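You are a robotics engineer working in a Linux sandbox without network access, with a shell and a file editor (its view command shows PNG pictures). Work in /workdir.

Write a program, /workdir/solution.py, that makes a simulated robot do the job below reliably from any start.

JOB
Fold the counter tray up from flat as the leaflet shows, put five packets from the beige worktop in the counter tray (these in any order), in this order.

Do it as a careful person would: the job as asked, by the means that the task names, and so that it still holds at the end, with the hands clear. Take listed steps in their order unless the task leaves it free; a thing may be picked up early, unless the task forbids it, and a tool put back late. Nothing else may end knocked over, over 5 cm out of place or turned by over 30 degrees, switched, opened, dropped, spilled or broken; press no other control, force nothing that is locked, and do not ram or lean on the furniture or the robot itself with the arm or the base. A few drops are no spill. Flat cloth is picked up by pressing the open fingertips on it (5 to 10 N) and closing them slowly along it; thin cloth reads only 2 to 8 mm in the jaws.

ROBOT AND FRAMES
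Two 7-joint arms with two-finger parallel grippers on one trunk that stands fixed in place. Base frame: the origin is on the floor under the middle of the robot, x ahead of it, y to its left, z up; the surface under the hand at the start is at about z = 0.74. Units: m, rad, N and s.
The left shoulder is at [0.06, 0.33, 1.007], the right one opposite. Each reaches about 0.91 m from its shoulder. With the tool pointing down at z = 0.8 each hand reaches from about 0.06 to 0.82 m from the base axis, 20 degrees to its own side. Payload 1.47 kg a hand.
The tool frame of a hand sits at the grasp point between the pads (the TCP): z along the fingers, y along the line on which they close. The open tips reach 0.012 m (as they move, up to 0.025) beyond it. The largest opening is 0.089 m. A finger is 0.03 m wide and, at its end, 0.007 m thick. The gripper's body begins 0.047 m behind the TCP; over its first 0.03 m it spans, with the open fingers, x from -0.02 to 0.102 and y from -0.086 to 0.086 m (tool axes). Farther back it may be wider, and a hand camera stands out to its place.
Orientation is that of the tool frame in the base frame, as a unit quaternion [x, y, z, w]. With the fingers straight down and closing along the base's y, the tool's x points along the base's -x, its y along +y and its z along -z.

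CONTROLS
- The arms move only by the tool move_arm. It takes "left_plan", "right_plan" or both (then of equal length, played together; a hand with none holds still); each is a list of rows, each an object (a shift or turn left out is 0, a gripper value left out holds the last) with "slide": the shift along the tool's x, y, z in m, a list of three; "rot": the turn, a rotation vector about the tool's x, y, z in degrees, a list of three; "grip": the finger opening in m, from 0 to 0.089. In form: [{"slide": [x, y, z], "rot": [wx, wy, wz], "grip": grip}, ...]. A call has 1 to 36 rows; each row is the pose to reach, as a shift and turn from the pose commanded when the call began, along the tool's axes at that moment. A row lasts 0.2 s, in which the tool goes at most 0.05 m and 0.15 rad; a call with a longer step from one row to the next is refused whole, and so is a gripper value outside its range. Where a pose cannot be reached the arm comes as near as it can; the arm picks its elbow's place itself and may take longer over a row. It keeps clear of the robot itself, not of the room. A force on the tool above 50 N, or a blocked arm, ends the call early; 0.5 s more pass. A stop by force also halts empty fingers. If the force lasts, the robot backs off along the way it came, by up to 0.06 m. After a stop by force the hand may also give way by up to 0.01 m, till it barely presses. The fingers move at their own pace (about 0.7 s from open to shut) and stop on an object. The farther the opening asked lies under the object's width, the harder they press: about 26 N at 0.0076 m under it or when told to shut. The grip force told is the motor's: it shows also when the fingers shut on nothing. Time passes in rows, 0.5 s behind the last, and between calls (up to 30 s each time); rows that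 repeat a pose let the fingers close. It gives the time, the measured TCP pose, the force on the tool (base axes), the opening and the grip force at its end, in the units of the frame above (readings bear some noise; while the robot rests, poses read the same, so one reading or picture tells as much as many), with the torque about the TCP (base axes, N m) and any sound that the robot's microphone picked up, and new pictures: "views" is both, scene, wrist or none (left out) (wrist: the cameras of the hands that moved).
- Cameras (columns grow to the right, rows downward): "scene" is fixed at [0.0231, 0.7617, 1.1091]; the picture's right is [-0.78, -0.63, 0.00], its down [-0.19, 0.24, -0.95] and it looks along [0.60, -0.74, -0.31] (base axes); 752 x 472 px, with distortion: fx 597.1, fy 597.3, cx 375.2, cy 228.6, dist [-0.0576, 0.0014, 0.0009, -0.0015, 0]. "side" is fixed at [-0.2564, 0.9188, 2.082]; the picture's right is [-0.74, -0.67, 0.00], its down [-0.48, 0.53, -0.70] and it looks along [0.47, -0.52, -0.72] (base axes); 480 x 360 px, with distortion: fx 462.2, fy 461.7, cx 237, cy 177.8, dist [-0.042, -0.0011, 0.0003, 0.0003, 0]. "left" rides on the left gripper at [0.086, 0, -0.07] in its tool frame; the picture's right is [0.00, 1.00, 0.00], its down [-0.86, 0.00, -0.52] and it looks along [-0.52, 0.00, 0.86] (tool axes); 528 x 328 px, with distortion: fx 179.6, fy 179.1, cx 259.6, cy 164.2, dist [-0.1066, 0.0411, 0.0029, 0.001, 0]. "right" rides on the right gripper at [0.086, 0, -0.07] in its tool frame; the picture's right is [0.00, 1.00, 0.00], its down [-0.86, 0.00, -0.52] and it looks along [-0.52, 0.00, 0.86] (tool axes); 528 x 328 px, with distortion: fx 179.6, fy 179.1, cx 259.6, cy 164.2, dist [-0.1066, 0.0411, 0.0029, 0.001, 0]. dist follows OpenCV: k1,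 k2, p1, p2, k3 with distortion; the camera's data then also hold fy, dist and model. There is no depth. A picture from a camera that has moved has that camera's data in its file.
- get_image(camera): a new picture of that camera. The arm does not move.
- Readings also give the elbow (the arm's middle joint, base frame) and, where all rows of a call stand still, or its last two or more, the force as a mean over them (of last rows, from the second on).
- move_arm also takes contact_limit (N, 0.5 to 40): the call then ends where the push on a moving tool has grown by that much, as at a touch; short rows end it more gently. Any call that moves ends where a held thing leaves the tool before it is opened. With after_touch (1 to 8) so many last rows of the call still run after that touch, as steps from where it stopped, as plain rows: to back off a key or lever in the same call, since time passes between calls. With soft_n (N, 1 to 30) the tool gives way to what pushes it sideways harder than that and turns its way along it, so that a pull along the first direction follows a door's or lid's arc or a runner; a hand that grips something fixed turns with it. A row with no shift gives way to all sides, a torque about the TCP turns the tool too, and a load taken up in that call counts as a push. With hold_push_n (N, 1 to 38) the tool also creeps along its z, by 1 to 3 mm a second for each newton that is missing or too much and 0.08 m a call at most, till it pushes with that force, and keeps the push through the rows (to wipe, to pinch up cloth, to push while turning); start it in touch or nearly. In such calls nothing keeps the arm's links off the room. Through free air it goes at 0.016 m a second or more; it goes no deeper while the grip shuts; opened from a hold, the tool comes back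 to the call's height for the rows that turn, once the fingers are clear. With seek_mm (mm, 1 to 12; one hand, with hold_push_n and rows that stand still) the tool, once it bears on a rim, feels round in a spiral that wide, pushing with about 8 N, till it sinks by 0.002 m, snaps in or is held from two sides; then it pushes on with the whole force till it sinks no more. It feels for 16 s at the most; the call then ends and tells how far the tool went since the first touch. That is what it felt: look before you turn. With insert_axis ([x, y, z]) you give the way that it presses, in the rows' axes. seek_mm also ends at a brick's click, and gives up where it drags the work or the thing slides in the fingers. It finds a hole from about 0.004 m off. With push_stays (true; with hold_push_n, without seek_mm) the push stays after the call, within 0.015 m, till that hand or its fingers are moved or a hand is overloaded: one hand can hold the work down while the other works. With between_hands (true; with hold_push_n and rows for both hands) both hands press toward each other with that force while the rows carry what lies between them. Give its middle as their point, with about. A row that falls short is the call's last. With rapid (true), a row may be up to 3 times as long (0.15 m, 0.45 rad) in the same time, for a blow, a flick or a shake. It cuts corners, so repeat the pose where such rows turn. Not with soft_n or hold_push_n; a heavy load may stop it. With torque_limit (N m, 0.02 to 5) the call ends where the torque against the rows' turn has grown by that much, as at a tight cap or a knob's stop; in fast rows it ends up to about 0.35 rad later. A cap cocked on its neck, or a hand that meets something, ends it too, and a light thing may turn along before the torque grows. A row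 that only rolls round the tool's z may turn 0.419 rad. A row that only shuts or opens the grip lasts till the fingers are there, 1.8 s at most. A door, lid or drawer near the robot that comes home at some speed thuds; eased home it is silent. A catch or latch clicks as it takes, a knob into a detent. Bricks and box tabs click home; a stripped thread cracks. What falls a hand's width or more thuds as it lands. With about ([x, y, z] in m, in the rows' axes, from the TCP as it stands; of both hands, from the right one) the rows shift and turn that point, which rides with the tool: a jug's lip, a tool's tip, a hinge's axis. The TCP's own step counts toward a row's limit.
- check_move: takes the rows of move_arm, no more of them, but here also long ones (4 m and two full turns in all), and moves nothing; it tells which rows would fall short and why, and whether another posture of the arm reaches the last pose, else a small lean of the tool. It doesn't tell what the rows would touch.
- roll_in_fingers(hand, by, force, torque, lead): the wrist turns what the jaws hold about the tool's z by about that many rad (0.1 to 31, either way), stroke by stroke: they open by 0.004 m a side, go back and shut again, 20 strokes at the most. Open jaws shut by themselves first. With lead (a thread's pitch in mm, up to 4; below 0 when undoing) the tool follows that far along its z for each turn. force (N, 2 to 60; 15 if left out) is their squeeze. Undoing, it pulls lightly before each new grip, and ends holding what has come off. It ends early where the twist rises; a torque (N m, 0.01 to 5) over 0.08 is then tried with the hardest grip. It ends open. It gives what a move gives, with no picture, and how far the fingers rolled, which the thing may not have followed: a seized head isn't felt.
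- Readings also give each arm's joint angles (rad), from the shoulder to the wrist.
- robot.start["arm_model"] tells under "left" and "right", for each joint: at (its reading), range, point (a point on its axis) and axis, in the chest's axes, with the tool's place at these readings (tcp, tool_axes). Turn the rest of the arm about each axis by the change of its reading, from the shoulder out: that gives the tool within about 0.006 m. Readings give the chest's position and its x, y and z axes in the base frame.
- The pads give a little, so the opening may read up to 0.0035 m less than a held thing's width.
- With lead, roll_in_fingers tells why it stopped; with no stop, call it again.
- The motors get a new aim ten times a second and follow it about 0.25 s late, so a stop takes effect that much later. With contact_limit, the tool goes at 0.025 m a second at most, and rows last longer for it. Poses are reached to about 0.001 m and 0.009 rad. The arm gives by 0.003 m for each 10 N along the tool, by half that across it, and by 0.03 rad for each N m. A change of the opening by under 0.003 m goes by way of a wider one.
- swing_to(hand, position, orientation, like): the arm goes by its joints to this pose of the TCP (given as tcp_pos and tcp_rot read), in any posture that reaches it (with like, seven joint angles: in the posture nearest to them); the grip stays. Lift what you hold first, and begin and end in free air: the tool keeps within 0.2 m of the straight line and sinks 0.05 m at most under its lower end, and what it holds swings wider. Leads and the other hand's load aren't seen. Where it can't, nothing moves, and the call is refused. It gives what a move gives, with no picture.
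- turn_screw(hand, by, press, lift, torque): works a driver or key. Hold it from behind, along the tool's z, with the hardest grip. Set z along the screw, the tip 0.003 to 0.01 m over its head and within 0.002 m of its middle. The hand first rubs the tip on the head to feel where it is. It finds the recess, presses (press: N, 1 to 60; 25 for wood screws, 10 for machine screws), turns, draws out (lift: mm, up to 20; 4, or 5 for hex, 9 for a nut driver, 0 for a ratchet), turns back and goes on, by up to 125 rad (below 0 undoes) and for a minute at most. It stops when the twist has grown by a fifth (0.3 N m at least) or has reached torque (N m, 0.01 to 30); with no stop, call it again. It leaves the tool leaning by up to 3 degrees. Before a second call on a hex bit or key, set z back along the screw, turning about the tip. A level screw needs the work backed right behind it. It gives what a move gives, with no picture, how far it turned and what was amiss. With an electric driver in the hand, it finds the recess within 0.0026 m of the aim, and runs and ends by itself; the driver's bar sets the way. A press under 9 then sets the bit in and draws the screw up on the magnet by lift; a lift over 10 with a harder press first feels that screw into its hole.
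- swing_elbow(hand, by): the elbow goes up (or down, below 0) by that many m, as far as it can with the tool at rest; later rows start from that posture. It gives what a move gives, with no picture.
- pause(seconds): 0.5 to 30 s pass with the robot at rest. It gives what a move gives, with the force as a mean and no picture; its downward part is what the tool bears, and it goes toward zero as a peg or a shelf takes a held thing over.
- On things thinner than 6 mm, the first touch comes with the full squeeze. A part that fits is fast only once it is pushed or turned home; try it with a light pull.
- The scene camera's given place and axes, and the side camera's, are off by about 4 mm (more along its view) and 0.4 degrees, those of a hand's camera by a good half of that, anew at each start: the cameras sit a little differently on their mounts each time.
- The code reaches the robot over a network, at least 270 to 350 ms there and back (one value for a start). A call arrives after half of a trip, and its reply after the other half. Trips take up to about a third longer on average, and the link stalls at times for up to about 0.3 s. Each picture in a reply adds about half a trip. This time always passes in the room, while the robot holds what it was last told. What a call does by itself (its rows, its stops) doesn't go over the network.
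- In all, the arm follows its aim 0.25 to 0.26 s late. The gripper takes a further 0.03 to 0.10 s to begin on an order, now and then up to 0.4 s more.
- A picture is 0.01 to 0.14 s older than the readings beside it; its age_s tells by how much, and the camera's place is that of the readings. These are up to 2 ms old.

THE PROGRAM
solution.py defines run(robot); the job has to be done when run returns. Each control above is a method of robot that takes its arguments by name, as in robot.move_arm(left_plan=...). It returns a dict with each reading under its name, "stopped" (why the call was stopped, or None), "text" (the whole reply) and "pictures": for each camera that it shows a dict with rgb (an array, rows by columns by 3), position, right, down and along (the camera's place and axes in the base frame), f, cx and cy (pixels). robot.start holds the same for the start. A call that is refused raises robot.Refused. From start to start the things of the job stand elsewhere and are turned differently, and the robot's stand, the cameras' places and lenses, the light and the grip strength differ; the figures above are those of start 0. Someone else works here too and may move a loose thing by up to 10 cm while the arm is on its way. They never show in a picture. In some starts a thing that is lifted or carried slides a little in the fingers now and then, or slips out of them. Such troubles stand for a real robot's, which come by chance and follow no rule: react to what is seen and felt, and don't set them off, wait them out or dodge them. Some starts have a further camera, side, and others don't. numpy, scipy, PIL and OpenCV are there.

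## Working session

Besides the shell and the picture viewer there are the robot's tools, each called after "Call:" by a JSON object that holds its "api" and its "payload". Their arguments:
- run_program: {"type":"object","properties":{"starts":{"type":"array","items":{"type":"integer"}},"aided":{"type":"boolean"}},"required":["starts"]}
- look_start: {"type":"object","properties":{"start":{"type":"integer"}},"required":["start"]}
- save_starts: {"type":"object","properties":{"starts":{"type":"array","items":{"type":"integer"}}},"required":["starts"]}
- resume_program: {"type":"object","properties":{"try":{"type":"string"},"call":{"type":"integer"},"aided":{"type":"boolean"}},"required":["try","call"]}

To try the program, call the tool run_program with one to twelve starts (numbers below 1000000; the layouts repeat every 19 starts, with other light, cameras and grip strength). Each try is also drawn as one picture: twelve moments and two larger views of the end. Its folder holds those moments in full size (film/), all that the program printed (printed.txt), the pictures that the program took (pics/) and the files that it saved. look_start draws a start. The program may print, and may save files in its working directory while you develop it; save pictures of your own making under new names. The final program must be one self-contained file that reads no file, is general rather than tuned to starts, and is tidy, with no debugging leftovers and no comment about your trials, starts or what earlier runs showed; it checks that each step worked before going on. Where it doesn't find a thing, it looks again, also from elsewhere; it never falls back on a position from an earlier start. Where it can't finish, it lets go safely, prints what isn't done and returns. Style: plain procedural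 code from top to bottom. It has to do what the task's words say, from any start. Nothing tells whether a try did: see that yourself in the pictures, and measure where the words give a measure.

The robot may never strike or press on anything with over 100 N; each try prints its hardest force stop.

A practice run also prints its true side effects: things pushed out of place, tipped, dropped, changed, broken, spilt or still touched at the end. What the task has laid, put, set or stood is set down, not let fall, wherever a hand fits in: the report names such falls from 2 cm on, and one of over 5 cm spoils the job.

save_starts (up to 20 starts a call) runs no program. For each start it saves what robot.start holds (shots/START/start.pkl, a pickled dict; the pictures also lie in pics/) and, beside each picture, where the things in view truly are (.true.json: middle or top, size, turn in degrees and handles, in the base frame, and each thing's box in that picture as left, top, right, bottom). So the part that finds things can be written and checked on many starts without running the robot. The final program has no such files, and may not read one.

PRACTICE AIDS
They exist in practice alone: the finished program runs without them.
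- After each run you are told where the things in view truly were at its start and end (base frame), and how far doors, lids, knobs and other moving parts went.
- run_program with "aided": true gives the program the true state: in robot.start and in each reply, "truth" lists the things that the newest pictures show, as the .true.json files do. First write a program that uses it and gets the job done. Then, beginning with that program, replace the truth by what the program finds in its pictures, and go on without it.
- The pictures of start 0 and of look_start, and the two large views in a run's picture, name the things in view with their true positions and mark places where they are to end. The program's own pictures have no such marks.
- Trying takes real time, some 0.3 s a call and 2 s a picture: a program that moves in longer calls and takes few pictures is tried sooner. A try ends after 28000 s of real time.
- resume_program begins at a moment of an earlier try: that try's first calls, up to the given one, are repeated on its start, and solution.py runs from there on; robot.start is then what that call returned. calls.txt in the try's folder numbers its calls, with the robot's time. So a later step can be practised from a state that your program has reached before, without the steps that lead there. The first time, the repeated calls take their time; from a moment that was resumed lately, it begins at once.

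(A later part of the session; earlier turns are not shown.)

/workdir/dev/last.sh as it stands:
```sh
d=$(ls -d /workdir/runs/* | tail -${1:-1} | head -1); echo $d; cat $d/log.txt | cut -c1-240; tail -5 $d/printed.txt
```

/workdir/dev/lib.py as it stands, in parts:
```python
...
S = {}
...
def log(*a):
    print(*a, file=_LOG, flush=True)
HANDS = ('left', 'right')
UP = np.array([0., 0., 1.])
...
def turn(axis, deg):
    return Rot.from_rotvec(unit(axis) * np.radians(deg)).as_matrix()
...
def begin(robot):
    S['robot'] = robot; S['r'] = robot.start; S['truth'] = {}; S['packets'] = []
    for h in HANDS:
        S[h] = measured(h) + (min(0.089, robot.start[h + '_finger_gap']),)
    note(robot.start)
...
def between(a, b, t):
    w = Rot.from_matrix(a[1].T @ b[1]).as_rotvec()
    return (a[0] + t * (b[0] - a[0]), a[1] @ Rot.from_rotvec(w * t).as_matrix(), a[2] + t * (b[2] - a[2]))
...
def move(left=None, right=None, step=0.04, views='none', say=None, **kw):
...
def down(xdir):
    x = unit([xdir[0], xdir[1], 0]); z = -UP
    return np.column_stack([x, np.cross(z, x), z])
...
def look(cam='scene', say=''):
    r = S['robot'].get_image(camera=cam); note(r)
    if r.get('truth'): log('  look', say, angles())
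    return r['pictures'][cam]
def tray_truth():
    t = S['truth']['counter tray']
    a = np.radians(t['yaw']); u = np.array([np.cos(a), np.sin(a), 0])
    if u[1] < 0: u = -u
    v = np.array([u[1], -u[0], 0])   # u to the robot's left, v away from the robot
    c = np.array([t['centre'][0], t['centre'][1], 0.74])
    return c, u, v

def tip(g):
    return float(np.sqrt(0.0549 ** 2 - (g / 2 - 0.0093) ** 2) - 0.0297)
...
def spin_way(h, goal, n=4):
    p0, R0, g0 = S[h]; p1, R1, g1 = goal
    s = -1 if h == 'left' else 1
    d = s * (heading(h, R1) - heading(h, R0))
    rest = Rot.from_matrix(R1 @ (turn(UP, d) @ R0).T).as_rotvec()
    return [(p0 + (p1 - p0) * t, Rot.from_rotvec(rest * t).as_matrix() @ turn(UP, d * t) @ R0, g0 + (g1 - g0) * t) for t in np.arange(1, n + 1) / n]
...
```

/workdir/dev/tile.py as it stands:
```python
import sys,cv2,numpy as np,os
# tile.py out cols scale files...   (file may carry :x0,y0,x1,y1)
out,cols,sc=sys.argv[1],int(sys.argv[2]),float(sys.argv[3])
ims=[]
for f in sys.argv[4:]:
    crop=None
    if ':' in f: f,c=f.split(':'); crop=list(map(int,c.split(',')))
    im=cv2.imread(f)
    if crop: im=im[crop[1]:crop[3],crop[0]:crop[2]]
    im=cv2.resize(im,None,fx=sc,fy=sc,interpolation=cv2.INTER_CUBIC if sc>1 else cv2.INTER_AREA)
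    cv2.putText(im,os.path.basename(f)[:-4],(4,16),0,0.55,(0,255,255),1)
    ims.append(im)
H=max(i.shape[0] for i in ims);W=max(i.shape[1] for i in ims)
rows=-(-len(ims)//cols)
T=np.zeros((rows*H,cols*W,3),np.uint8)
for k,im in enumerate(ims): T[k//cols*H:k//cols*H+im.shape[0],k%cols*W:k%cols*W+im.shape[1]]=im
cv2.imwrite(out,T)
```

Call:
{"api": "run_program", "payload": {"starts": [13], "aided": true}}

```text
start 13: the program ran to its end; ended at 57 s after 21 calls; force stops 0; side effects: none; picture: runs/006_start13/film.png
truly, at the start (base frame, m): counter tray middle [0.585, 0.008, 0.741], turned -91.0 degrees; packet middle [0.463, 0.286, 0.76], turned -81.0 degrees; counter tray inside top [0.589, 0.008, 0.743], turned -91.0 degrees; packet middle [0.654, -0.437, 0.76], turned -61.0 degrees; packet middle [0.458, -0.302, 0.76], turned -79.0 degrees; packet middle [0.541, 0.342, 0.76], turned -91.0 degrees; packet middle [0.735, 0.294, 0.76], turned -80.0 degrees; counter tray right front ear middle [0.48, -0.174, 0.741], turned to 0.0 degrees (shut 90.0, open 0.0); counter tray left front ear middle [0.487, 0.194, 0.741], turned to 0.0 degrees (shut 90.0, open 0.0); counter tray right outer wall middle [0.581, -0.172, 0.741], turned to 0.0 degrees (shut 90.0, open 0.0); counter tray right wall top middle [0.581, -0.202, 0.741], turned to 0.0 degrees (shut 90.0, open 0.0); counter tray right inner wall middle [0.58, -0.231, 0.741], turned to 0.0 degrees (shut 90.0, open 0.0); counter tray front wall middle [0.482, 0.01, 0.741], turned to 0.0 degrees (shut 90.0, open 0.0); counter tray left outer wall middle [0.589, 0.188, 0.741], turned to 0.0 degrees (shut 90.0, open 0.0); counter tray left wall top middle [0.589, 0.218, 0.741],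 turned to 0.0 degrees (shut 90.0, open 0.0); counter tray left inner wall middle [0.59, 0.247, 0.741], turned to 0.0 degrees (shut 90.0, open 0.0)
truly, at the end (base frame, m): counter tray middle [0.576, 0.01, 0.741], turned -92.0 degrees; packet middle [0.463, 0.286, 0.76], turned -81.0 degrees; counter tray inside top [0.58, 0.009, 0.743], turned -92.0 degrees; packet middle [0.654, -0.437, 0.76], turned -61.0 degrees; packet middle [0.458, -0.302, 0.76], turned -79.0 degrees; packet middle [0.541, 0.342, 0.76], turned -91.0 degrees; packet middle [0.735, 0.294, 0.76], turned -80.0 degrees; counter tray front wall middle [0.473, 0.013, 0.742], turned to 0.0 degrees (shut 90.0, open 0.0); counter tray right front ear middle [0.468, -0.171, 0.742], turned to 0.1 degrees (shut 90.0, open 0.0); counter tray right outer wall middle [0.569, -0.17, 0.742], turned to 0.1 degrees (shut 90.0, open 0.0); counter tray back wall middle [0.679, 0.006, 0.742], turned to 0.0 degrees (shut 90.0, open 0.0); counter tray right wall top middle [0.568, -0.2, 0.742], turned to -0.0 degrees (shut 90.0, open 0.0); counter tray left front ear middle [0.481, 0.198, 0.742], turned to 0.0 degrees (shut 90.0, open 0.0); counter tray right inner wall middle [0.567, -0.229, 0.742], turned to -0.0 degrees (shut 90.0, open 0.0); counter tray left outer wall middle [0.583, 0.189, 0.742], turned to 0.0 degrees (shut 90.0, open 0.0); counter tray right back ear middle [0.671, -0.178, 0.742], turned to 0.0 degrees (shut 90.0, open 0.0)
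truly, parts that move: counter tray right front ear turns from 90 (shut) to 0 (open) degrees: 0 at the start, 0 to 0.1 on the way, 0.1 at the end; counter tray left front ear turns from 90 (shut) to 0 (open) degrees: 0 at the start, 0 to 0 on the way, 0 at the end; counter tray right outer wall turns from 90 (shut) to 0 (open) degrees: 0 at the start, 0 to 0.1 on the way, 0.1 at the end; counter tray right wall top turns from 90 (shut) to 0 (open) degrees: 0 at the start, 0 to 0 on the way, -0 at the end; counter tray right inner wall turns from 90 (shut) to 0 (open) degrees: 0 at the start, 0 to 0 on the way, -0 at the end; counter tray front wall turns from 90 (shut) to 0 (open) degrees: 0 at the start, 0 to 7.9 on the way, 0 at the end; counter tray left outer wall turns from 90 (shut) to 0 (open) degrees: 0 at the start, 0 to 0.1 on the way, 0 at the end; counter tray left wall top turns from 90 (shut) to 0 (open) degrees: 0 at the start, 0 to 0 on the way, 0 at the end
```

```bash
cd /workdir; dev/last.sh
```

```text
/workdir/runs/006_start13
[over] t=4.2 l p [0.3994 0.3997 1.0003] err [-0.6 -0.3  0.3] f [0.1 0.5 0.3] tq [0.01, 0.01, -0.03] gap 0.0886/0 | r p [ 0.4839 -0.0208  0.84  ] err [-1.1 -0.5  0.7] f [ 0.3  0.6 -0.6] tq [-0.05, -0.03, -0.02] gap 0.0751/0  
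[near] t=5.5 r p [ 0.4848 -0.022   0.7679] err [-0.2 -1.7  0.6] f [ 0.3 -0.5 -0.4] tq [0.02, 0.02, -0.01] gap 0.0751/0  
[touch] t=8.0 r p [ 0.4854 -0.0203  0.759 ] err [ 0.4 -0.   3.7] f [-0.4 -0.2  0.9] tq [0.01, -0.07, -0.02] gap 0.0751/0 stopped in row 7 (right hand): TOUCH 
dz -0.0006218152543364663
[press] t=9.6 r p [ 0.4864 -0.0203  0.7577] err [ 1.4 -0.   6. ] f [-1.6 -2.6 12.5] tq [-0.06, 0.01, 0.02] gap 0.0773/6  
       tray [0.585, 0.008, 0.741] -91.0 tilt 0
[pinch] t=11.7 r p [ 0.4874 -0.0197  0.7601] err [-0.8  0.6  6.5] f [-5.1 -2.6 14.5] tq [-0.1, -0.02, -0.02] gap 0.0692/8  
       tray [0.583, 0.009, 0.741] -91.0 tilt 0
[pinch] t=14.1 r p [ 0.4884 -0.0185  0.7607] err [0.2 1.8 7.1] f [-3.5 -1.5 15.6] tq [-0.05, -0.13, -0.01] gap 0.0659/8  
       tray [0.586, 0.01, 0.741] -91.0 tilt 0
[phi -0.8] t=16.7 r p [ 0.4888 -0.0185  0.7606] err [0.3 1.8 6.5] f [-4.8 -0.9 13.5] tq [-0.09, -0.42, -0.03] gap 0.0669/9  
       tray [0.586, 0.01, 0.741] -91.0 tilt 0
[phi 0.0] t=19.2 r p [ 0.49   -0.0186  0.7614] err [1.3 1.7 6.8] f [-2.9  0.3 13.2] tq [-0.04, -0.37, 0.01] gap 0.0665/9  
      fw=1.0 tray [0.587, 0.01, 0.741] -91.0 tilt 0
[phi 0.8] t=21.8 r p [ 0.4902 -0.0187  0.7616] err [1.2 1.6 6.5] f [-2.8 -1.2 12.3] tq [-0.01, -0.47, 0.01] gap 0.0665/8  
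      fw=1.5 tray [0.587, 0.01, 0.741] -91.0 tilt 0
[phi 1.6] t=24.4 r p [ 0.4906 -0.0186  0.7622] err [1.3 1.7 6.7] f [-3.1  0.5 11.9] tq [-0.02, -0.42, -0.01] gap 0.0665/8  
      fw=3.1 tray [0.587, 0.01, 0.741] -91.0 tilt 0
[phi 2.4] t=26.9 r p [ 0.4909 -0.0186  0.7624] err [1.3 1.7 6.4] f [-2.5  0.3 11.8] tq [0.03, -0.51, -0.05] gap 0.0665/9  
      fw=3.7 tray [0.587, 0.01, 0.741] -91.0 tilt 0
[phi 3.2] t=29.5 r p [ 0.4915 -0.0189  0.7629] err [1.6 1.4 6.4] f [-2.6 -0.3 11.2] tq [-0.01, -0.53, -0.04] gap 0.0665/9  
      fw=4.6 tray [0.587, 0.01, 0.741] -91.0 tilt 0
[phi 4.0] t=32.1 r p [ 0.4919 -0.0188  0.7634] err [1.7 1.5 6.5] f [-2.5  0.6 13.1] tq [0.04, -0.55, 0.0] gap 0.0665/9  
      fw=5.8 tray [0.587, 0.01, 0.741] -91.0 tilt 0
[phi 6.0] t=34.6 r p [ 0.4926 -0.0187  0.7643] err [1.6 1.7 6.2] f [-1.7  1.1 11.5] tq [0.06, -0.62, -0.02] gap 0.0665/9  
      fw=7.9 tray [0.587, 0.01, 0.741] -91.0 tilt 0
[phi 12.0] t=36.2 r p [ 0.4968 -0.0197  0.7661] err [3.1 0.7 4.8] f [-0.4 -0.3  2.6] tq [0.11, 0.09, 0.05] gap 0.0668/0 stopped in row 4 (right hand): the held thing left the tool 
       tray [0.586, 0.01, 0.742] -91.0 tilt 0
[phi 20.0] t=38.8 r p [ 0.4988 -0.0198  0.7676] err [0.8 0.7 2.4] f [2.3 0.2 4.2] tq [-0.02, -0.1, -0.04] gap 0.0643/1  
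       tray [0.574, 0.01, 0.741] -92.0 tilt 0
[phi 30.0] t=41.4 r p [ 0.5038 -0.0199  0.7706] err [-0.5  0.7  1.6] f [ 1.3 -0.2  3.1] tq [-0.01, -0.12, 0.05] gap 0.0643/0  
       tray [0.574, 0.009, 0.741] -92.0 tilt 0
[open] t=43.1 r p [ 0.4965 -0.0193  0.7708] err [0.2 1.2 1.7] f [ 1.6 -0.4  3. ] tq [-0.03, -0.16, 0.0] gap 0.0812/1  
       tray [0.577, 0.01, 0.741] -92.0 tilt 0
[away] t=44.7 r p [ 0.4968 -0.0195  0.8486] err [ 0.5  1.  -0.5] f [-0.6  0.9 -1. ] tq [-0.01, 0.02, 0.01] gap 0.0804/0  
       tray [0.576, 0.01, 0.741] -92.0 tilt 0
  look 10 s later  tray [0.576, 0.01, 0.741] -92.0 tilt 0
```

```bash
cd /workdir; cat > dev/e2.py <<'E'
def run(robot):
    begin(robot)
    c, u, v = tray_truth()
    P = lambda a, b, z: c + u * a + v * b + UP * z
    out = -v
    R0 = {'left': down(u), 'right': down(-u)}
    sg = {'left': 1, 'right': -1}
    ax = np.cross(out, UP)       # positive turn lifts the outer finger
    d = 0.02
    piv = {h: P(0.11 * sg[h], -0.0765 + d, 0.003) for h in HANDS}
    def pose(h, dz, phi, g, gc=None):
        R = turn(ax, phi) @ R0[h]
        yo = R[:, 1] * np.sign(R[:, 1] @ out)
        return (piv[h] + UP * dz + yo * g / 2 - R[:, 2] * tip(g), R, g if gc is None else gc)
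    both = lambda f, **kw: move(left=f('left'), right=f('right'), **kw)
    g = 0.080
    both(lambda h: spin_way(h, (P(0.22 * sg[h], -0.09, 0.2), R0[h], g), 6), say='spin')
    both(lambda h: pose(h, 0.06, -1.6, g), say='over')
    both(lambda h: pose(h, 0.008, -1.6, g), say='near')
    for h in HANDS:
        move(**{h: pose(h, -0.004, -1.6, g)}, step=0.002, contact_limit=4, say='touch')
        dz = S[h][0][2] - pose(h, 0, -1.6, g)[0][2]
        log('dz', dz)
        piv[h] = piv[h] + UP * dz
    both(lambda h: [pose(h, -0.004, -1.6, g)] * 4, say='press')
    g = 0.072
    gc = 0.066
    both(lambda h: [pose(h, -0.008, -1.6, g, gc)] * 6, say='pinch', views='wrist')
    for phi in (0, 2, 4, 6, 9, 12, 16, 20, 25, 30):
        th = np.radians(phi) + np.arcsin(d / 0.0535 * np.sin(np.radians(phi)))
        gg = np.sqrt(0.0535 ** 2 + d * d + 2 * 0.0535 * d * np.cos(th)) - 0.0015
        if phi == 20: gc = 0.062
        def way(h):
            a = S[h]; b = pose(h, -0.008, phi, gg, gc)
            a = (a[0], a[1], b[2])
            return [between(a, b, t) for t in (0.2, 0.4, 0.6, 0.8, 1, 1, 1, 1)]
        both(way, say='phi %.1f' % phi, views='scene')
    both(lambda h: [pose(h, -0.002, 30, 0.08)] * 4, say='open', views='both')
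    both(lambda h: pose(h, 0.08, 30, 0.08), say='away', views='both')
    robot.pause(seconds=10); look(say='10 s later')
E
cat dev/lib.py dev/e2.py > solution.py
sed -i 's/cut -c1-240/sed "s# | r p#\\n        r p#" | cut -c1-240/' dev/last.sh
```

```text
(no output)
```

Call:
{"api": "run_program", "payload": {"starts": [13], "aided": true}}

```text
start 13: the program ran to its end; ended at 61 s after 21 calls; force stops 0; side effects: none; picture: runs/007_start13/film.png
truly, at the start (base frame, m): counter tray middle [0.585, 0.008, 0.741], turned -91.0 degrees; packet middle [0.463, 0.286, 0.76], turned -81.0 degrees; counter tray inside top [0.589, 0.008, 0.743], turned -91.0 degrees; packet middle [0.654, -0.437, 0.76], turned -61.0 degrees; packet middle [0.458, -0.302, 0.76], turned -79.0 degrees; packet middle [0.541, 0.342, 0.76], turned -91.0 degrees; packet middle [0.735, 0.294, 0.76], turned -80.0 degrees; counter tray right front ear middle [0.48, -0.174, 0.741], turned to 0.0 degrees (shut 90.0, open 0.0); counter tray left front ear middle [0.487, 0.194, 0.741], turned to 0.0 degrees (shut 90.0, open 0.0); counter tray right outer wall middle [0.581, -0.172, 0.741], turned to 0.0 degrees (shut 90.0, open 0.0); counter tray right wall top middle [0.581, -0.202, 0.741], turned to 0.0 degrees (shut 90.0, open 0.0); counter tray right inner wall middle [0.58, -0.231, 0.741], turned to 0.0 degrees (shut 90.0, open 0.0); counter tray front wall middle [0.482, 0.01, 0.741], turned to 0.0 degrees (shut 90.0, open 0.0); counter tray left outer wall middle [0.589, 0.188, 0.741], turned to 0.0 degrees (shut 90.0, open 0.0); counter tray left wall top middle [0.589, 0.218, 0.741], turned to 0.0 degrees (shut 90.0, open 0.0); counter tray left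 inner wall middle [0.59, 0.247, 0.741], turned to 0.0 degrees (shut 90.0, open 0.0)
truly, at the end (base frame, m): counter tray middle [0.573, 0.008, 0.741], turned -92.0 degrees; packet middle [0.463, 0.286, 0.76], turned -81.0 degrees; counter tray inside top [0.577, 0.008, 0.743], turned -92.0 degrees; packet middle [0.654, -0.437, 0.76], turned -61.0 degrees; packet middle [0.458, -0.302, 0.76], turned -79.0 degrees; packet middle [0.541, 0.342, 0.76], turned -91.0 degrees; packet middle [0.735, 0.294, 0.76], turned -80.0 degrees; counter tray left front ear middle [0.478, 0.196, 0.742], turned to 0.2 degrees (shut 90.0, open 0.0); counter tray right front ear middle [0.465, -0.172, 0.742], turned to 0.2 degrees (shut 90.0, open 0.0); counter tray right outer wall middle [0.567, -0.171, 0.742], turned to 0.1 degrees (shut 90.0, open 0.0); counter tray left outer wall middle [0.58, 0.188, 0.742], turned to 0.1 degrees (shut 90.0, open 0.0); counter tray front wall middle [0.47, 0.012, 0.742], turned to 0.0 degrees (shut 90.0, open 0.0); counter tray right wall top middle [0.566, -0.201, 0.742], turned to -0.0 degrees (shut 90.0, open 0.0); counter tray left wall top middle [0.581, 0.218, 0.742], turned to -0.0 degrees (shut 90.0, open 0.0); counter tray right inner wall middle [0.565, -0.231, 0.742], turned to -0.0 degrees (shut 90.0, open 0.0); counter tray left inner wall middle [0.582, 0.248, 0.742], turned to -0.0 degrees (shut 90.0, open 0.0)
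truly, parts that move: counter tray right front ear turns from 90 (shut) to 0 (open) degrees: 0 at the start, 0 to 0.2 on the way, 0.2 at the end; counter tray left front ear turns from 90 (shut) to 0 (open) degrees: 0 at the start, 0 to 0.2 on the way, 0.2 at the end; counter tray right outer wall turns from 90 (shut) to 0 (open) degrees: 0 at the start, 0 to 0.2 on the way, 0.1 at the end; counter tray right wall top turns from 90 (shut) to 0 (open) degrees: 0 at the start, 0 to 0 on the way, -0 at the end; counter tray right inner wall turns from 90 (shut) to 0 (open) degrees: 0 at the start, 0 to 0 on the way, -0 at the end; counter tray front wall turns from 90 (shut) to 0 (open) degrees: 0 at the start, 0 to 11.6 on the way, 0 at the end; counter tray left outer wall turns from 90 (shut) to 0 (open) degrees: 0 at the start, 0 to 0.1 on the way, 0.1 at the end; counter tray left wall top turns from 90 (shut) to 0 (open) degrees: 0 at the start, 0 to 0 on the way, -0 at the end
```

```bash
cd /workdir; dev/last.sh
```

```text
/workdir/runs/007_start13
[spin] t=8.4 l p [0.4989 0.2291 0.9402] err [ 0.  -0.4  0.2] f [ 0.2  0.4 -0.7] tq [-0.03, -0.03, -0.01] gap 0.0806/0
        r p [ 0.491  -0.2098  0.94  ] err [-0.2  0.6  0. ] f [-0.8 -0.4 -0.3] tq [-0.01, -0.04, 0.01] gap 0.0804/0  
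[over] t=10.2 l p [0.4899 0.1186 0.818 ] err [-0.1 -1.1  0.3] f [ 0.  -0.8 -0.2] tq [0.05, 0.0, -0.01] gap 0.0806/0
        r p [ 0.4854 -0.101   0.817 ] err [-0.8 -0.7 -0.7] f [ 0.4 -1.1  0.3] tq [0.02, 0.04, 0.07] gap 0.0804/0  
[near] t=11.4 l p [0.4896 0.1184 0.7655] err [-0.4 -1.3 -0.2] f [-0.6 -0.6 -0.4] tq [0.02, -0.03, -0.01] gap 0.0806/0
        r p [ 0.4838 -0.1004  0.7654] err [-2.4 -0.1 -0.3] f [ 0.2  0.9 -0.1] tq [-0.03, 0.01, 0.01] gap 0.0805/0  
[touch] t=13.8 l p [0.4908 0.1187 0.7572] err [ 0.8 -1.   3.5] f [ 0.1 -0.5  1.1] tq [-0.04, -0.04, 0.01] gap 0.0806/0 stopped in row 7 (left hand): TOUCH 
dz -0.000820418618677432
[touch] t=16.2 r p [ 0.4846 -0.1016  0.7573] err [-1.6 -1.3  3.6] f [ 0.6 -0.6  0.7] tq [-0.06, -0.07, 0.0] gap 0.0804/1 stopped in row 7 (right hand): TOUCH 
dz -0.0005982693668979966
[press] t=17.8 l p [0.4904 0.1192 0.7567] err [ 0.4 -0.5  3.8] f [-0.6  0.6  5.7] tq [-0.01, 0.03, 0.0] gap 0.0815/1
        r p [ 0.4858 -0.1009  0.7561] err [-0.4 -0.6  3. ] f [-2.4 -3.3  8. ] tq [-0.05, 0.08, 0.01] gap 0.0817/4  
[pinch] t=19.8 l p [0.4942 0.1192 0.7602] err [ 0.3 -0.4  8.8] f [-5.4  3.  15.4] tq [-0.04, -0.05, 0.0] gap 0.0694/11
        r p [ 0.4897 -0.0999  0.7599] err [-0.4  0.5  8.2] f [-7.1 -4.  16.6] tq [-0.11, 0.11, 0.03] gap 0.0700/10  
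       tray [0.587, 0.008, 0.741] -91.0 tilt 0
[phi 0.0] t=22.5 l p [0.496  0.1195 0.7605] err [ 1.6 -0.1  8.1] f [-3.7  2.4 14.4] tq [0.01, -0.4, 0.0] gap 0.0686/10
        r p [ 0.491  -0.0996  0.7601] err [0.4 0.8 7.4] f [-5.  -2.7 16.4] tq [-0.02, -0.53, 0.0] gap 0.0687/12  
      fw=0.3 tray [0.589, 0.009, 0.741] -91.0 tilt 0
[phi 2.0] t=25.1 l p [0.497  0.1194 0.7615] err [ 1.9 -0.2  7.8] f [-3.2  3.1 14.5] tq [0.02, -0.48, -0.02] gap 0.0694/10
        r p [ 0.4924 -0.0995  0.7611] err [1.1 0.9 7.2] f [-3.  -3.5 13.9] tq [-0.06, -0.49, 0.01] gap 0.0698/11  
      fw=2.9 tray [0.589, 0.009, 0.741] -91.0 tilt 0
[phi 4.0] t=27.7 l p [0.4978 0.1195 0.7626] err [ 2.  -0.1  7.7] f [-3.2  3.  14. ] tq [0.02, -0.54, -0.04] gap 0.0694/10
        r p [ 0.4931 -0.0995  0.7623] err [1.1 0.9 7.1] f [-2.8 -3.3 12.9] tq [-0.09, -0.43, 0.06] gap 0.0692/9  
      fw=5.4 tray [0.589, 0.009, 0.741] -91.0 tilt 0
[phi 6.0] t=30.2 l p [0.4985 0.1192 0.7638] err [ 1.9 -0.4  7.7] f [-2.9  1.3 12.7] tq [0.01, -0.56, 0.03] gap 0.0694/10
        r p [ 0.494  -0.0998  0.7633] err [1.2 0.6 6.9] f [-3.4 -3.1 13.2] tq [-0.1, -0.45, 0.03] gap 0.0695/11  
      fw=7.8 tray [0.589, 0.009, 0.741] -91.0 tilt 0
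[phi 9.0] t=32.8 l p [0.4997 0.1194 0.7657] err [ 1.8 -0.1  7.8] f [-2.7  1.1 11.2] tq [0.05, -0.59, 0.01] gap 0.0688/9
        r p [ 0.4952 -0.0995  0.765 ] err [1.1 0.9 6.9] f [-2.7 -3.4 13. ] tq [-0.11, -0.48, 0.03] gap 0.0695/11  
      fw=11.6 tray [0.589, 0.009, 0.741] -91.0 tilt 0
[phi 12.0] t=35.3 l p [0.5034 0.119  0.7674] err [ 4.1 -0.5  7.8] f [0.3 0.5 1.1] tq [0.0, -0.06, 0.02] gap 0.0655/0
        r p [ 0.4976 -0.0993  0.7655] err [2.1 1.2 5.6] f [-0.5  0.   0.5] tq [0.0, -0.08, 0.0] gap 0.0760/0 stopped in row 8 (right hand): the held thing left the tool 
       tray [0.584, 0.009, 0.741] -91.0 tilt 0
[phi 16.0] t=37.9 l p [0.5032 0.1198 0.7629] err [1.7 0.3 1.1] f [ 1.1 -1.1  4. ] tq [-0.03, -0.11, -0.05] gap 0.0669/2
        r p [ 0.5011 -0.1     0.7649] err [3.5 0.5 2.9] f [1.4 0.1 4. ] tq [0.04, -0.1, 0.02] gap 0.0665/1  
       tray [0.573, 0.008, 0.741] -92.0 tilt 0
[phi 20.0] t=40.4 l p [0.5038 0.1203 0.7634] err [ 0.   0.9 -0.4] f [0.  1.1 3. ] tq [0.0, -0.06, 0.01] gap 0.0629/0
        r p [ 0.5016 -0.1004  0.7652] err [1.7 0.1 1.2] f [ 1.3 -0.3  2.4] tq [-0.02, -0.08, 0.05] gap 0.0630/0  
       tray [0.569, 0.008, 0.741] -92.0 tilt 0
[phi 25.0] t=43.0 l p [0.5066 0.1197 0.7654] err [-0.4  0.3 -0.6] f [-0.7  1.1  3.1] tq [-0.02, 0.01, -0.01] gap 0.0629/0
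        r p [ 0.5039 -0.1007  0.7675] err [ 0.8 -0.1  1.2] f [-0.5 -0.5  2. ] tq [0.0, -0.02, 0.0] gap 0.0627/0  
       tray [0.569, 0.008, 0.741] -92.0 tilt 0
[phi 30.0] t=45.6 l p [0.5105 0.1191 0.7679] err [ 0.1 -0.2 -0. ] f [-0.7  0.3  3.1] tq [0.03, -0.03, 0.02] gap 0.0629/0
        r p [ 0.5076 -0.1006  0.7693] err [1.  0.  1.1] f [-0.7 -0.5  3.1] tq [-0.06, -0.05, -0.04] gap 0.0627/0  
       tray [0.569, 0.008, 0.741] -92.0 tilt 0
[open] t=47.3 l p [0.5044 0.1202 0.7741] err [0.7 0.8 0.2] f [ 0.3 -0.3  2.3] tq [-0.05, -0.05, 0.0] gap 0.0798/0
        r p [ 0.5002 -0.1001  0.7746] err [0.3 0.4 0.5] f [-1.6  1.1  1.5] tq [0.02, 0.0, 0.0] gap 0.0801/0  
       tray [0.573, 0.008, 0.741] -92.0 tilt 0
[away] t=49.2 l p [0.5045 0.1209 0.8552] err [ 0.8  1.5 -0.7] f [-0.1  0.   0.3] tq [0.0, -0.01, 0.02] gap 0.0796/0
        r p [ 0.4998 -0.0992  0.8552] err [-0.1  1.3 -0.9] f [-1.  -0.8  0.7] tq [0.01, 0.01, 0.0] gap 0.0801/0  
       tray [0.573, 0.008, 0.741] -92.0 tilt 0
  look 10 s later  tray [0.573, 0.008, 0.741] -92.0 tilt 0
```

```bash
cd /workdir; ls runs/006_start13/pics | grep right.png | tr '\n' ' '; d=runs/006_start13/pics; f=($(ls $d/*right.png)); python3 dev/tile.py tmp/a.png 2 3.5 ${f[1]}:150,140,370,250 ${f[3]}:150,140,370,250 ${f[7]}:150,140,370,250 ${f[11]}:150,140,370,250 ${f[12]}:150,140,370,250 ${f[13]}:150,140,370,250
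```

```text
000_right.png 005_right.png 006_right.png 008_right.png 009_right.png 010_right.png 012_right.png 013_right.png 015_right.png 016_right.png 018_right.png 019_right.png 021_right.png 022_right.png 023_right.png 025_right.png 026_right.png 
```

View /workdir/tmp/a.png

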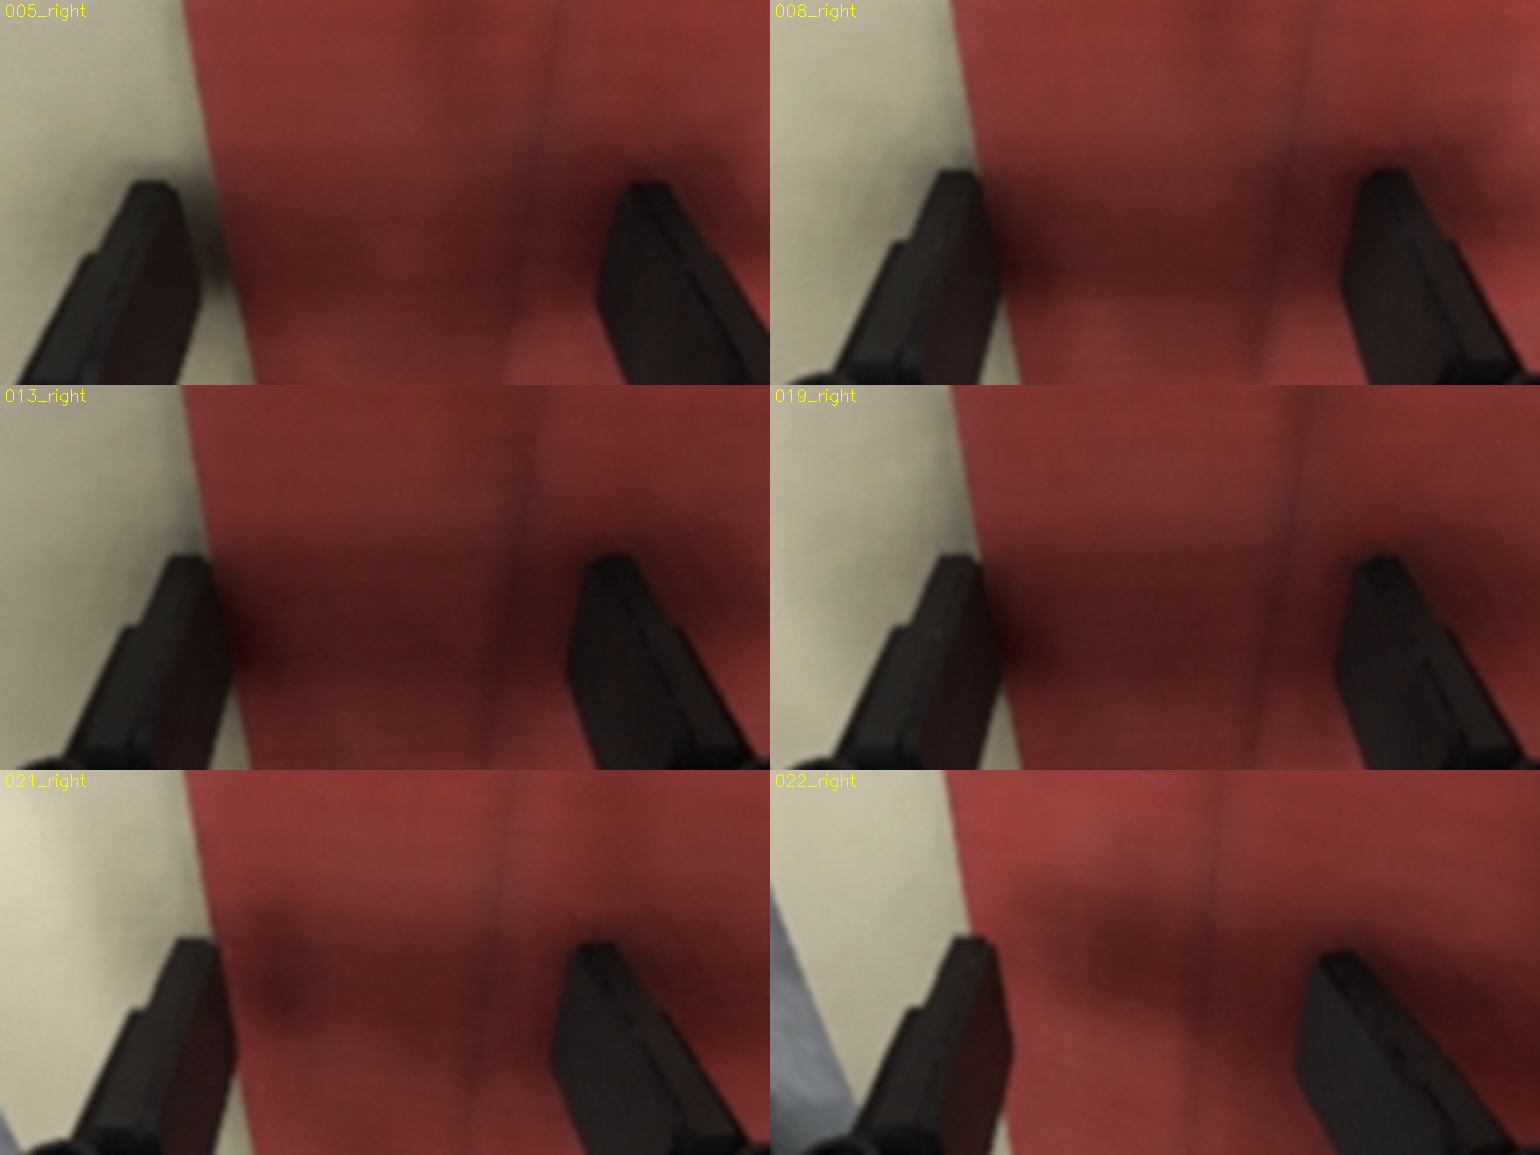

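```bash
cd /workdir; cat > dev/e2.py <<'E'
def run(robot):
    begin(robot)
    c, u, v = tray_truth()
    P = lambda a, b, z: c + u * a + v * b + UP * z
    out = -v
    R0 = {'left': down(u), 'right': down(-u)}
    sg = {'left': 1, 'right': -1}
    ax = np.cross(out, UP)       # positive turn lifts the outer finger
    d = 0.028
    piv = {h: P(0.11 * sg[h], -0.0765 + d, 0.003) for h in HANDS}
    def pose(h, dz, phi, g, gc=None):
        R = turn(ax, phi) @ R0[h]
        yo = R[:, 1] * np.sign(R[:, 1] @ out)
        return (piv[h] + UP * dz + yo * g / 2 - R[:, 2] * tip(g), R, g if gc is None else gc)
    both = lambda f, **kw: move(left=f('left'), right=f('right'), **kw)
    g = 0.088
    both(lambda h: spin_way(h, (P(0.22 * sg[h], -0.09, 0.2), R0[h], g), 6), say='spin')
    both(lambda h: pose(h, 0.06, -1.6, g), say='over')
    both(lambda h: pose(h, 0.008, -1.6, g), say='near')
    for h in HANDS:
        move(**{h: pose(h, -0.004, -1.6, g)}, step=0.002, contact_limit=4, say='touch')
        dz = S[h][0][2] - pose(h, 0, -1.6, g)[0][2]
        log('dz', dz)
        piv[h] = piv[h] + UP * dz
    both(lambda h: [pose(h, -0.004, -1.6, g)] * 4, say='press')
    g = 0.080
    gc = 0.072
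    both(lambda h: [pose(h, -0.009, -1.6, g, gc)] * 4, say='pinch')
    def way(h):
        w = []
        for phi in (2, 6, 11, 16, 21, 21):
            th = np.radians(phi) + np.arcsin(d / 0.0535 * np.sin(np.radians(phi)))
            gg = np.sqrt(0.0535 ** 2 + d * d + 2 * 0.0535 * d * np.cos(th)) - 0.0015
            w.append(pose(h, -0.009, phi, gg, gc - (0.004 if phi > 10 else 0)))
        return w
    both(way, say='lift', views='scene')
    for i in range(3):
        both(lambda h: [S[h]] * 5, say='stay', views='scene')
    both(lambda h: [pose(h, -0.002, 21, 0.088)] * 4, say='open', views='both')
    both(lambda h: pose(h, 0.08, 21, 0.088), say='away', views='both')
    robot.pause(seconds=10); look(say='10 s later')
E
cat dev/lib.py dev/e2.py > solution.py
```

```text
(no output)
```

Call:
{"api": "run_program", "payload": {"starts": [13], "aided": true}}

```text
start 13: the program ran to its end; ended at 43 s after 15 calls; force stops 0; side effects: none; picture: runs/008_start13/film.png
truly, at the start (base frame, m): counter tray middle [0.585, 0.008, 0.741], turned -91.0 degrees; packet middle [0.463, 0.286, 0.76], turned -81.0 degrees; counter tray inside top [0.589, 0.008, 0.743], turned -91.0 degrees; packet middle [0.654, -0.437, 0.76], turned -61.0 degrees; packet middle [0.458, -0.302, 0.76], turned -79.0 degrees; packet middle [0.541, 0.342, 0.76], turned -91.0 degrees; packet middle [0.735, 0.294, 0.76], turned -80.0 degrees; counter tray right front ear middle [0.48, -0.174, 0.741], turned to 0.0 degrees (shut 90.0, open 0.0); counter tray left front ear middle [0.487, 0.194, 0.741], turned to 0.0 degrees (shut 90.0, open 0.0); counter tray right outer wall middle [0.581, -0.172, 0.741], turned to 0.0 degrees (shut 90.0, open 0.0);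 counter tray right wall top middle [0.581, -0.202, 0.741], turned to 0.0 degrees (shut 90.0, open 0.0); counter tray right inner wall middle [0.58, -0.231, 0.741], turned to 0.0 degrees (shut 90.0, open 0.0); counter tray front wall middle [0.482, 0.01, 0.741], turned to 0.0 degrees (shut 90.0, open 0.0); counter tray left outer wall middle [0.589, 0.188, 0.741], turned to 0.0 degrees (shut 90.0, open 0.0); counter tray left wall top middle [0.589, 0.218, 0.741], turned to 0.0 degrees (shut 90.0, open 0.0); counter tray left inner wall middle [0.59, 0.247, 0.741], turned to 0.0 degrees (shut 90.0, open 0.0)
truly, at the end (base frame, m): counter tray middle [0.599, 0.009, 0.741], turned -90.0 degrees; packet middle [0.463, 0.286, 0.76], turned -81.0 degrees; counter tray inside top [0.603, 0.009, 0.743], turned -90.0 degrees; packet middle [0.654, -0.437, 0.76], turned -61.0 degrees; packet middle [0.458, -0.302, 0.76], turned -79.0 degrees; packet middle [0.541, 0.342, 0.76], turned -91.0 degrees; packet middle [0.735, 0.294, 0.76], turned -80.0 degrees; counter tray left front ear middle [0.497, 0.193, 0.745], turned to 0.1 degrees (shut 90.0, open 0.0); counter tray right front ear middle [0.498, -0.175, 0.745], turned to 0.1 degrees (shut 90.0, open 0.0); counter tray front wall middle [0.496, 0.009, 0.745], turned to 7.5 degrees (shut 90.0, open 0.0); counter tray left outer wall middle [0.598, 0.189, 0.742], turned to 0.1 degrees (shut 90.0, open 0.0); counter tray right outer wall middle [0.599, -0.171, 0.742], turned to 0.1 degrees (shut 90.0, open 0.0); counter tray left wall top middle [0.598, 0.219, 0.742], turned to -0.0 degrees (shut 90.0, open 0.0); counter tray right wall top middle [0.599, -0.201, 0.742], turned to -0.0 degrees (shut 90.0, open 0.0);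 counter tray left inner wall middle [0.598, 0.249, 0.742], turned to -0.0 degrees (shut 90.0, open 0.0); counter tray right inner wall middle [0.599, -0.23, 0.742], turned to -0.0 degrees (shut 90.0, open 0.0)
truly, parts that move: counter tray right front ear turns from 90 (shut) to 0 (open) degrees: 0 at the start, 0 to 0.1 on the way, 0.1 at the end; counter tray left front ear turns from 90 (shut) to 0 (open) degrees: 0 at the start, 0 to 0.1 on the way, 0.1 at the end; counter tray right outer wall turns from 90 (shut) to 0 (open) degrees: 0 at the start, 0 to 0.2 on the way, 0.1 at the end; counter tray right wall top turns from 90 (shut) to 0 (open) degrees: 0 at the start, 0 to 0 on the way, -0 at the end; counter tray right inner wall turns from 90 (shut) to 0 (open) degrees: 0 at the start, 0 to 0 on the way, -0 at the end; counter tray front wall turns from 90 (shut) to 0 (open) degrees: 0 at the start, 0 to 7.5 on the way, 7.5 at the end; counter tray left outer wall turns from 90 (shut) to 0 (open) degrees: 0 at the start, 0 to 0.2 on the way, 0.1 at the end; counter tray left wall top turns from 90 (shut) to 0 (open) degrees: 0 at the start, 0 to 0 on the way, -0 at the end
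```

```bash
cd /workdir; dev/last.sh | tail -n +11
```

```text
dz -0.0009920673105566769
[press] t=17.4 l p [0.4937 0.1194 0.7537] err [-0.4 -0.2  4.2] f [-2.6  2.7  6.4] tq [-0.02, 0.09, -0.04] gap 0.0893/0
        r p [ 0.4911 -0.099   0.7536] err [0.8 1.4 4. ] f [0.4 0.3 6.5] tq [-0.04, 0.07, -0.03] gap 0.0893/0  
[pinch] t=19.0 l p [0.4983 0.1187 0.7583] err [ 0.3 -0.8 10.8] f [-7.6  3.1 19. ] tq [-0.01, 0.0, 0.03] gap 0.0760/13
        r p [ 0.4941 -0.0992  0.7583] err [-0.1  1.2 10.6] f [-7.6 -1.7 20.8] tq [-0.18, 0.24, -0.2] gap 0.0761/15  
[lift] t=21.5 l p [0.5108 0.1186 0.768 ] err [ 2.4 -0.8  5.7] f [ 2.5 -0.8  1.8] tq [-0.03, -0.03, -0.04] gap 0.0692/1
        r p [ 0.5076 -0.1003  0.7665] err [3.  0.3 4. ] f [0.9 0.5 2.4] tq [-0.01, -0.03, -0.01] gap 0.0683/0 stopped in row 6 (left hand): the held thing left the tool 
      fw=7.5 tray [0.594, 0.008, 0.741] -91.0 tilt 0
[stay] t=23.5 l p [0.5105 0.1186 0.7681] err [ 0.2 -0.1  0.7] f [0.5 0.5 4.1] tq [-0.04, -0.12, -0.04] gap 0.0692/1
        r p [ 0.507  -0.1     0.7669] err [-0.3  0.4  1.1] f [0.4 0.4 2.4] tq [0.05, -0.07, 0.01] gap 0.0683/0  
      fw=7.5 tray [0.594, 0.008, 0.741] -91.0 tilt 0
[stay] t=25.5 l p [0.5105 0.1186 0.768 ] err [ 0.2 -0.1  0.6] f [ 0.6 -0.8  3.2] tq [-0.02, -0.07, 0.0] gap 0.0692/1
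        r p [ 0.507  -0.1     0.7669] err [-0.3  0.4  1.1] f [ 0.4 -0.2  3.3] tq [-0.03, -0.08, -0.01] gap 0.0683/1  
      fw=7.5 tray [0.594, 0.008, 0.741] -91.0 tilt 0
[stay] t=27.4 l p [0.5104 0.1186 0.768 ] err [ 0.1 -0.1  0.6] f [ 1.1 -0.3  2.8] tq [-0.02, -0.14, 0.0] gap 0.0692/1
        r p [ 0.507  -0.1     0.7668] err [-0.3  0.4  1. ] f [1.1 0.6 3. ] tq [-0.02, -0.07, -0.02] gap 0.0683/0  
      fw=7.5 tray [0.594, 0.008, 0.741] -91.0 tilt 0
[open] t=29.2 l p [0.5012 0.1195 0.7675] err [-0.8  0.  -0.1] f [1.1 0.  2. ] tq [0.03, -0.1, 0.0] gap 0.0887/1
        r p [ 0.497  -0.1006  0.7684] err [-1.1 -0.1  0.6] f [0.7 0.2 2.5] tq [-0.01, -0.12, -0.01] gap 0.0880/0  
      fw=7.5 tray [0.599, 0.009, 0.741] -90.0 tilt 0
[away] t=31.1 l p [0.4988 0.1207 0.8488] err [-3.2  1.2 -0.8] f [-0.4  0.  -0.6] tq [0.0, -0.05, 0.0] gap 0.0881/0
        r p [ 0.4944 -0.099   0.8495] err [-3.7  1.5 -0.3] f [-0.7 -0.1 -0.2] tq [-0.01, -0.04, 0.0] gap 0.0875/0  
      fw=7.5 tray [0.599, 0.009, 0.741] -90.0 tilt 0
  look 10 s later fw=7.5 tray [0.599, 0.009, 0.741] -90.0 tilt 0
```

```bash
cd /workdir; cat > dev/e3.py <<'E'
L = 0.0535
def run(robot):
    begin(robot)
    sg = {'left': 1, 'right': -1}
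    both = lambda f, **kw: move(left=f('left'), right=f('right'), **kw)
    for goal in (30, 45, 60):
        look()
        c, u, v = tray_truth()
        th0 = S['truth']['counter tray front wall']['now']
        P = lambda a, b, z: c + u * a + v * b + UP * z
        out = -v
        R0 = {'left': down(u), 'right': down(-u)}
        ax = np.cross(out, UP)       # positive turn lifts the outer finger
        d = 0.025
        piv = {h: P(0.11 * sg[h], -0.0765 + d, 0.003) for h in HANDS}
        def pose(h, dz, phi, g, gc=None):
            R = turn(ax, phi) @ R0[h]
            yo = R[:, 1] * np.sign(R[:, 1] @ out)
            return (piv[h] + UP * (dz + 0.007 * max(0, np.sin(np.radians(phi)))) + yo * g / 2 - R[:, 2] * tip(g), R, g if gc is None else gc)
        s = min(0.02, L * np.sin(np.radians(th0)) + 0.0)
        def shape(th):
            e = np.array([d + L * np.cos(np.radians(th)), L * np.sin(np.radians(th))])
            g = np.sqrt(e @ e - s * s)
            return np.degrees(np.arctan2(e[1], e[0]) - np.arctan2(s, g)), g
        phi0, g0 = shape(th0)
        both(lambda h: pose(h, 0.06, phi0, 0.088), say='over')
        both(lambda h: pose(h, 0.004, phi0, 0.088), say='near')
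        both(lambda h: [pose(h, -0.004, phi0, 0.088)] * 2, step=0.003, say='press')
        gc = g0 - 0.008
        both(lambda h: [pose(h, -0.008, phi0, g0 - 0.003, gc)] * 4, say='pinch', views='scene')
        ths = np.linspace(th0, goal, 7)[1:]
        gcs = []
        for th in ths:
            if shape(th)[1] - 0.008 < gc - 0.0035: gc = shape(th)[1] - 0.008
            gcs.append(gc)
        log(np.round([shape(t) for t in ths], 4).tolist(), gcs)
        both(lambda h: [pose(h, -0.008, shape(t)[0], shape(t)[1] - 0.003, k) for t, k in zip(ths, gcs)], say='lift', views='scene')
        both(lambda h: [S[h]] * 5, say='stay', views='scene')
        ph = shape(goal)[0]
        both(lambda h: [pose(h, -0.002, ph, 0.088)] * 4, say='open', views='scene')
        both(lambda h: pose(h, 0.08, ph, 0.088), say='away')
    look()
E
cat dev/lib.py dev/e3.py > solution.py
```

```text
(no output)
```

Call:
{"api": "resume_program", "payload": {"try": "008_start13", "call": 13, "aided": true}}

```text
start 13: the program ran to its end; ended at 76 s after 28 calls; force stops 0; side effects: none; picture: runs/009_start13/film.png
truly, at the start (base frame, m): counter tray middle [0.585, 0.008, 0.741], turned -91.0 degrees; packet middle [0.463, 0.286, 0.76], turned -81.0 degrees; counter tray inside top [0.589, 0.008, 0.743], turned -91.0 degrees; packet middle [0.654, -0.437, 0.76], turned -61.0 degrees; packet middle [0.458, -0.302, 0.76], turned -79.0 degrees; packet middle [0.541, 0.342, 0.76], turned -91.0 degrees; packet middle [0.735, 0.294, 0.76], turned -80.0 degrees; counter tray right front ear middle [0.48, -0.174, 0.741], turned to 0.0 degrees (shut 90.0, open 0.0); counter tray left front ear middle [0.487, 0.194, 0.741], turned to 0.0 degrees (shut 90.0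, open 0.0); counter tray right outer wall middle [0.581, -0.172, 0.741], turned to 0.0 degrees (shut 90.0, open 0.0); counter tray right wall top middle [0.581, -0.202, 0.741], turned to 0.0 degrees (shut 90.0, open 0.0); counter tray right inner wall middle [0.58, -0.231, 0.741], turned to 0.0 degrees (shut 90.0, open 0.0); counter tray front wall middle [0.482, 0.01, 0.741], turned to 0.0 degrees (shut 90.0, open 0.0); counter tray left outer wall middle [0.589, 0.188, 0.741], turned to 0.0 degrees (shut 90.0, open 0.0); counter tray left wall top middle [0.589, 0.218, 0.741], turned to 0.0 degrees (shut 90.0, open 0.0); counter tray left inner wall middle [0.59, 0.247, 0.741], turned to 0.0 degrees (shut 90.0, open 0.0)
truly, at the end (base frame, m): counter tray middle [0.641, 0.009, 0.741], turned -90.0 degrees; packet middle [0.463, 0.286, 0.76], turned -81.0 degrees; counter tray inside top [0.645, 0.009, 0.743], turned -90.0 degrees; packet middle [0.654, -0.437, 0.76], turned -61.0 degrees; packet middle [0.458, -0.302, 0.76], turned -79.0 degrees; packet middle [0.541, 0.342, 0.76], turned -91.0 degrees; packet middle [0.735, 0.294, 0.76], turned -80.0 degrees; counter tray left front ear middle [0.54, 0.193, 0.75], turned to 0.1 degrees (shut 90.0, open 0.0); counter tray right front ear middle [0.542, -0.176, 0.75], turned to 0.1 degrees (shut 90.0, open 0.0); counter tray front wall middle [0.54, 0.008, 0.751], turned to 20.5 degrees (shut 90.0, open 0.0); counter tray left outer wall middle [0.641, 0.189, 0.742], turned to 0.0 degrees (shut 90.0, open 0.0); counter tray right outer wall middle [0.642, -0.171, 0.742], turned to 0.1 degrees (shut 90.0, open 0.0); counter tray left wall top middle [0.641, 0.219, 0.742], turned to -0.0 degrees (shut 90.0,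 open 0.0); counter tray right wall top middle [0.642, -0.201, 0.742], turned to -0.0 degrees (shut 90.0, open 0.0); counter tray left inner wall middle [0.64, 0.248, 0.742], turned to -0.0 degrees (shut 90.0, open 0.0); counter tray right inner wall middle [0.643, -0.23, 0.742], turned to -0.0 degrees (shut 90.0, open 0.0)
truly, parts that move: counter tray right front ear turns from 90 (shut) to 0 (open) degrees: 0 at the start, 0 to 0.1 on the way, 0.1 at the end; counter tray left front ear turns from 90 (shut) to 0 (open) degrees: 0 at the start, 0 to 0.1 on the way, 0.1 at the end; counter tray right outer wall turns from 90 (shut) to 0 (open) degrees: 0 at the start, 0 to 0.2 on the way, 0.1 at the end; counter tray right wall top turns from 90 (shut) to 0 (open) degrees: 0 at the start, 0 to 0 on the way, -0 at the end; counter tray right inner wall turns from 90 (shut) to 0 (open) degrees: 0 at the start, 0 to 0 on the way, -0 at the end; counter tray front wall turns from 90 (shut) to 0 (open) degrees: 0 at the start, 0 to 39.9 on the way, 20.5 at the end; counter tray left outer wall turns from 90 (shut) to 0 (open) degrees: 0 at the start, 0 to 0.2 on the way, 0 at the end; counter tray left wall top turns from 90 (shut) to 0 (open) degrees: 0 at the start, 0 to 0 on the way, -0 at the end
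```

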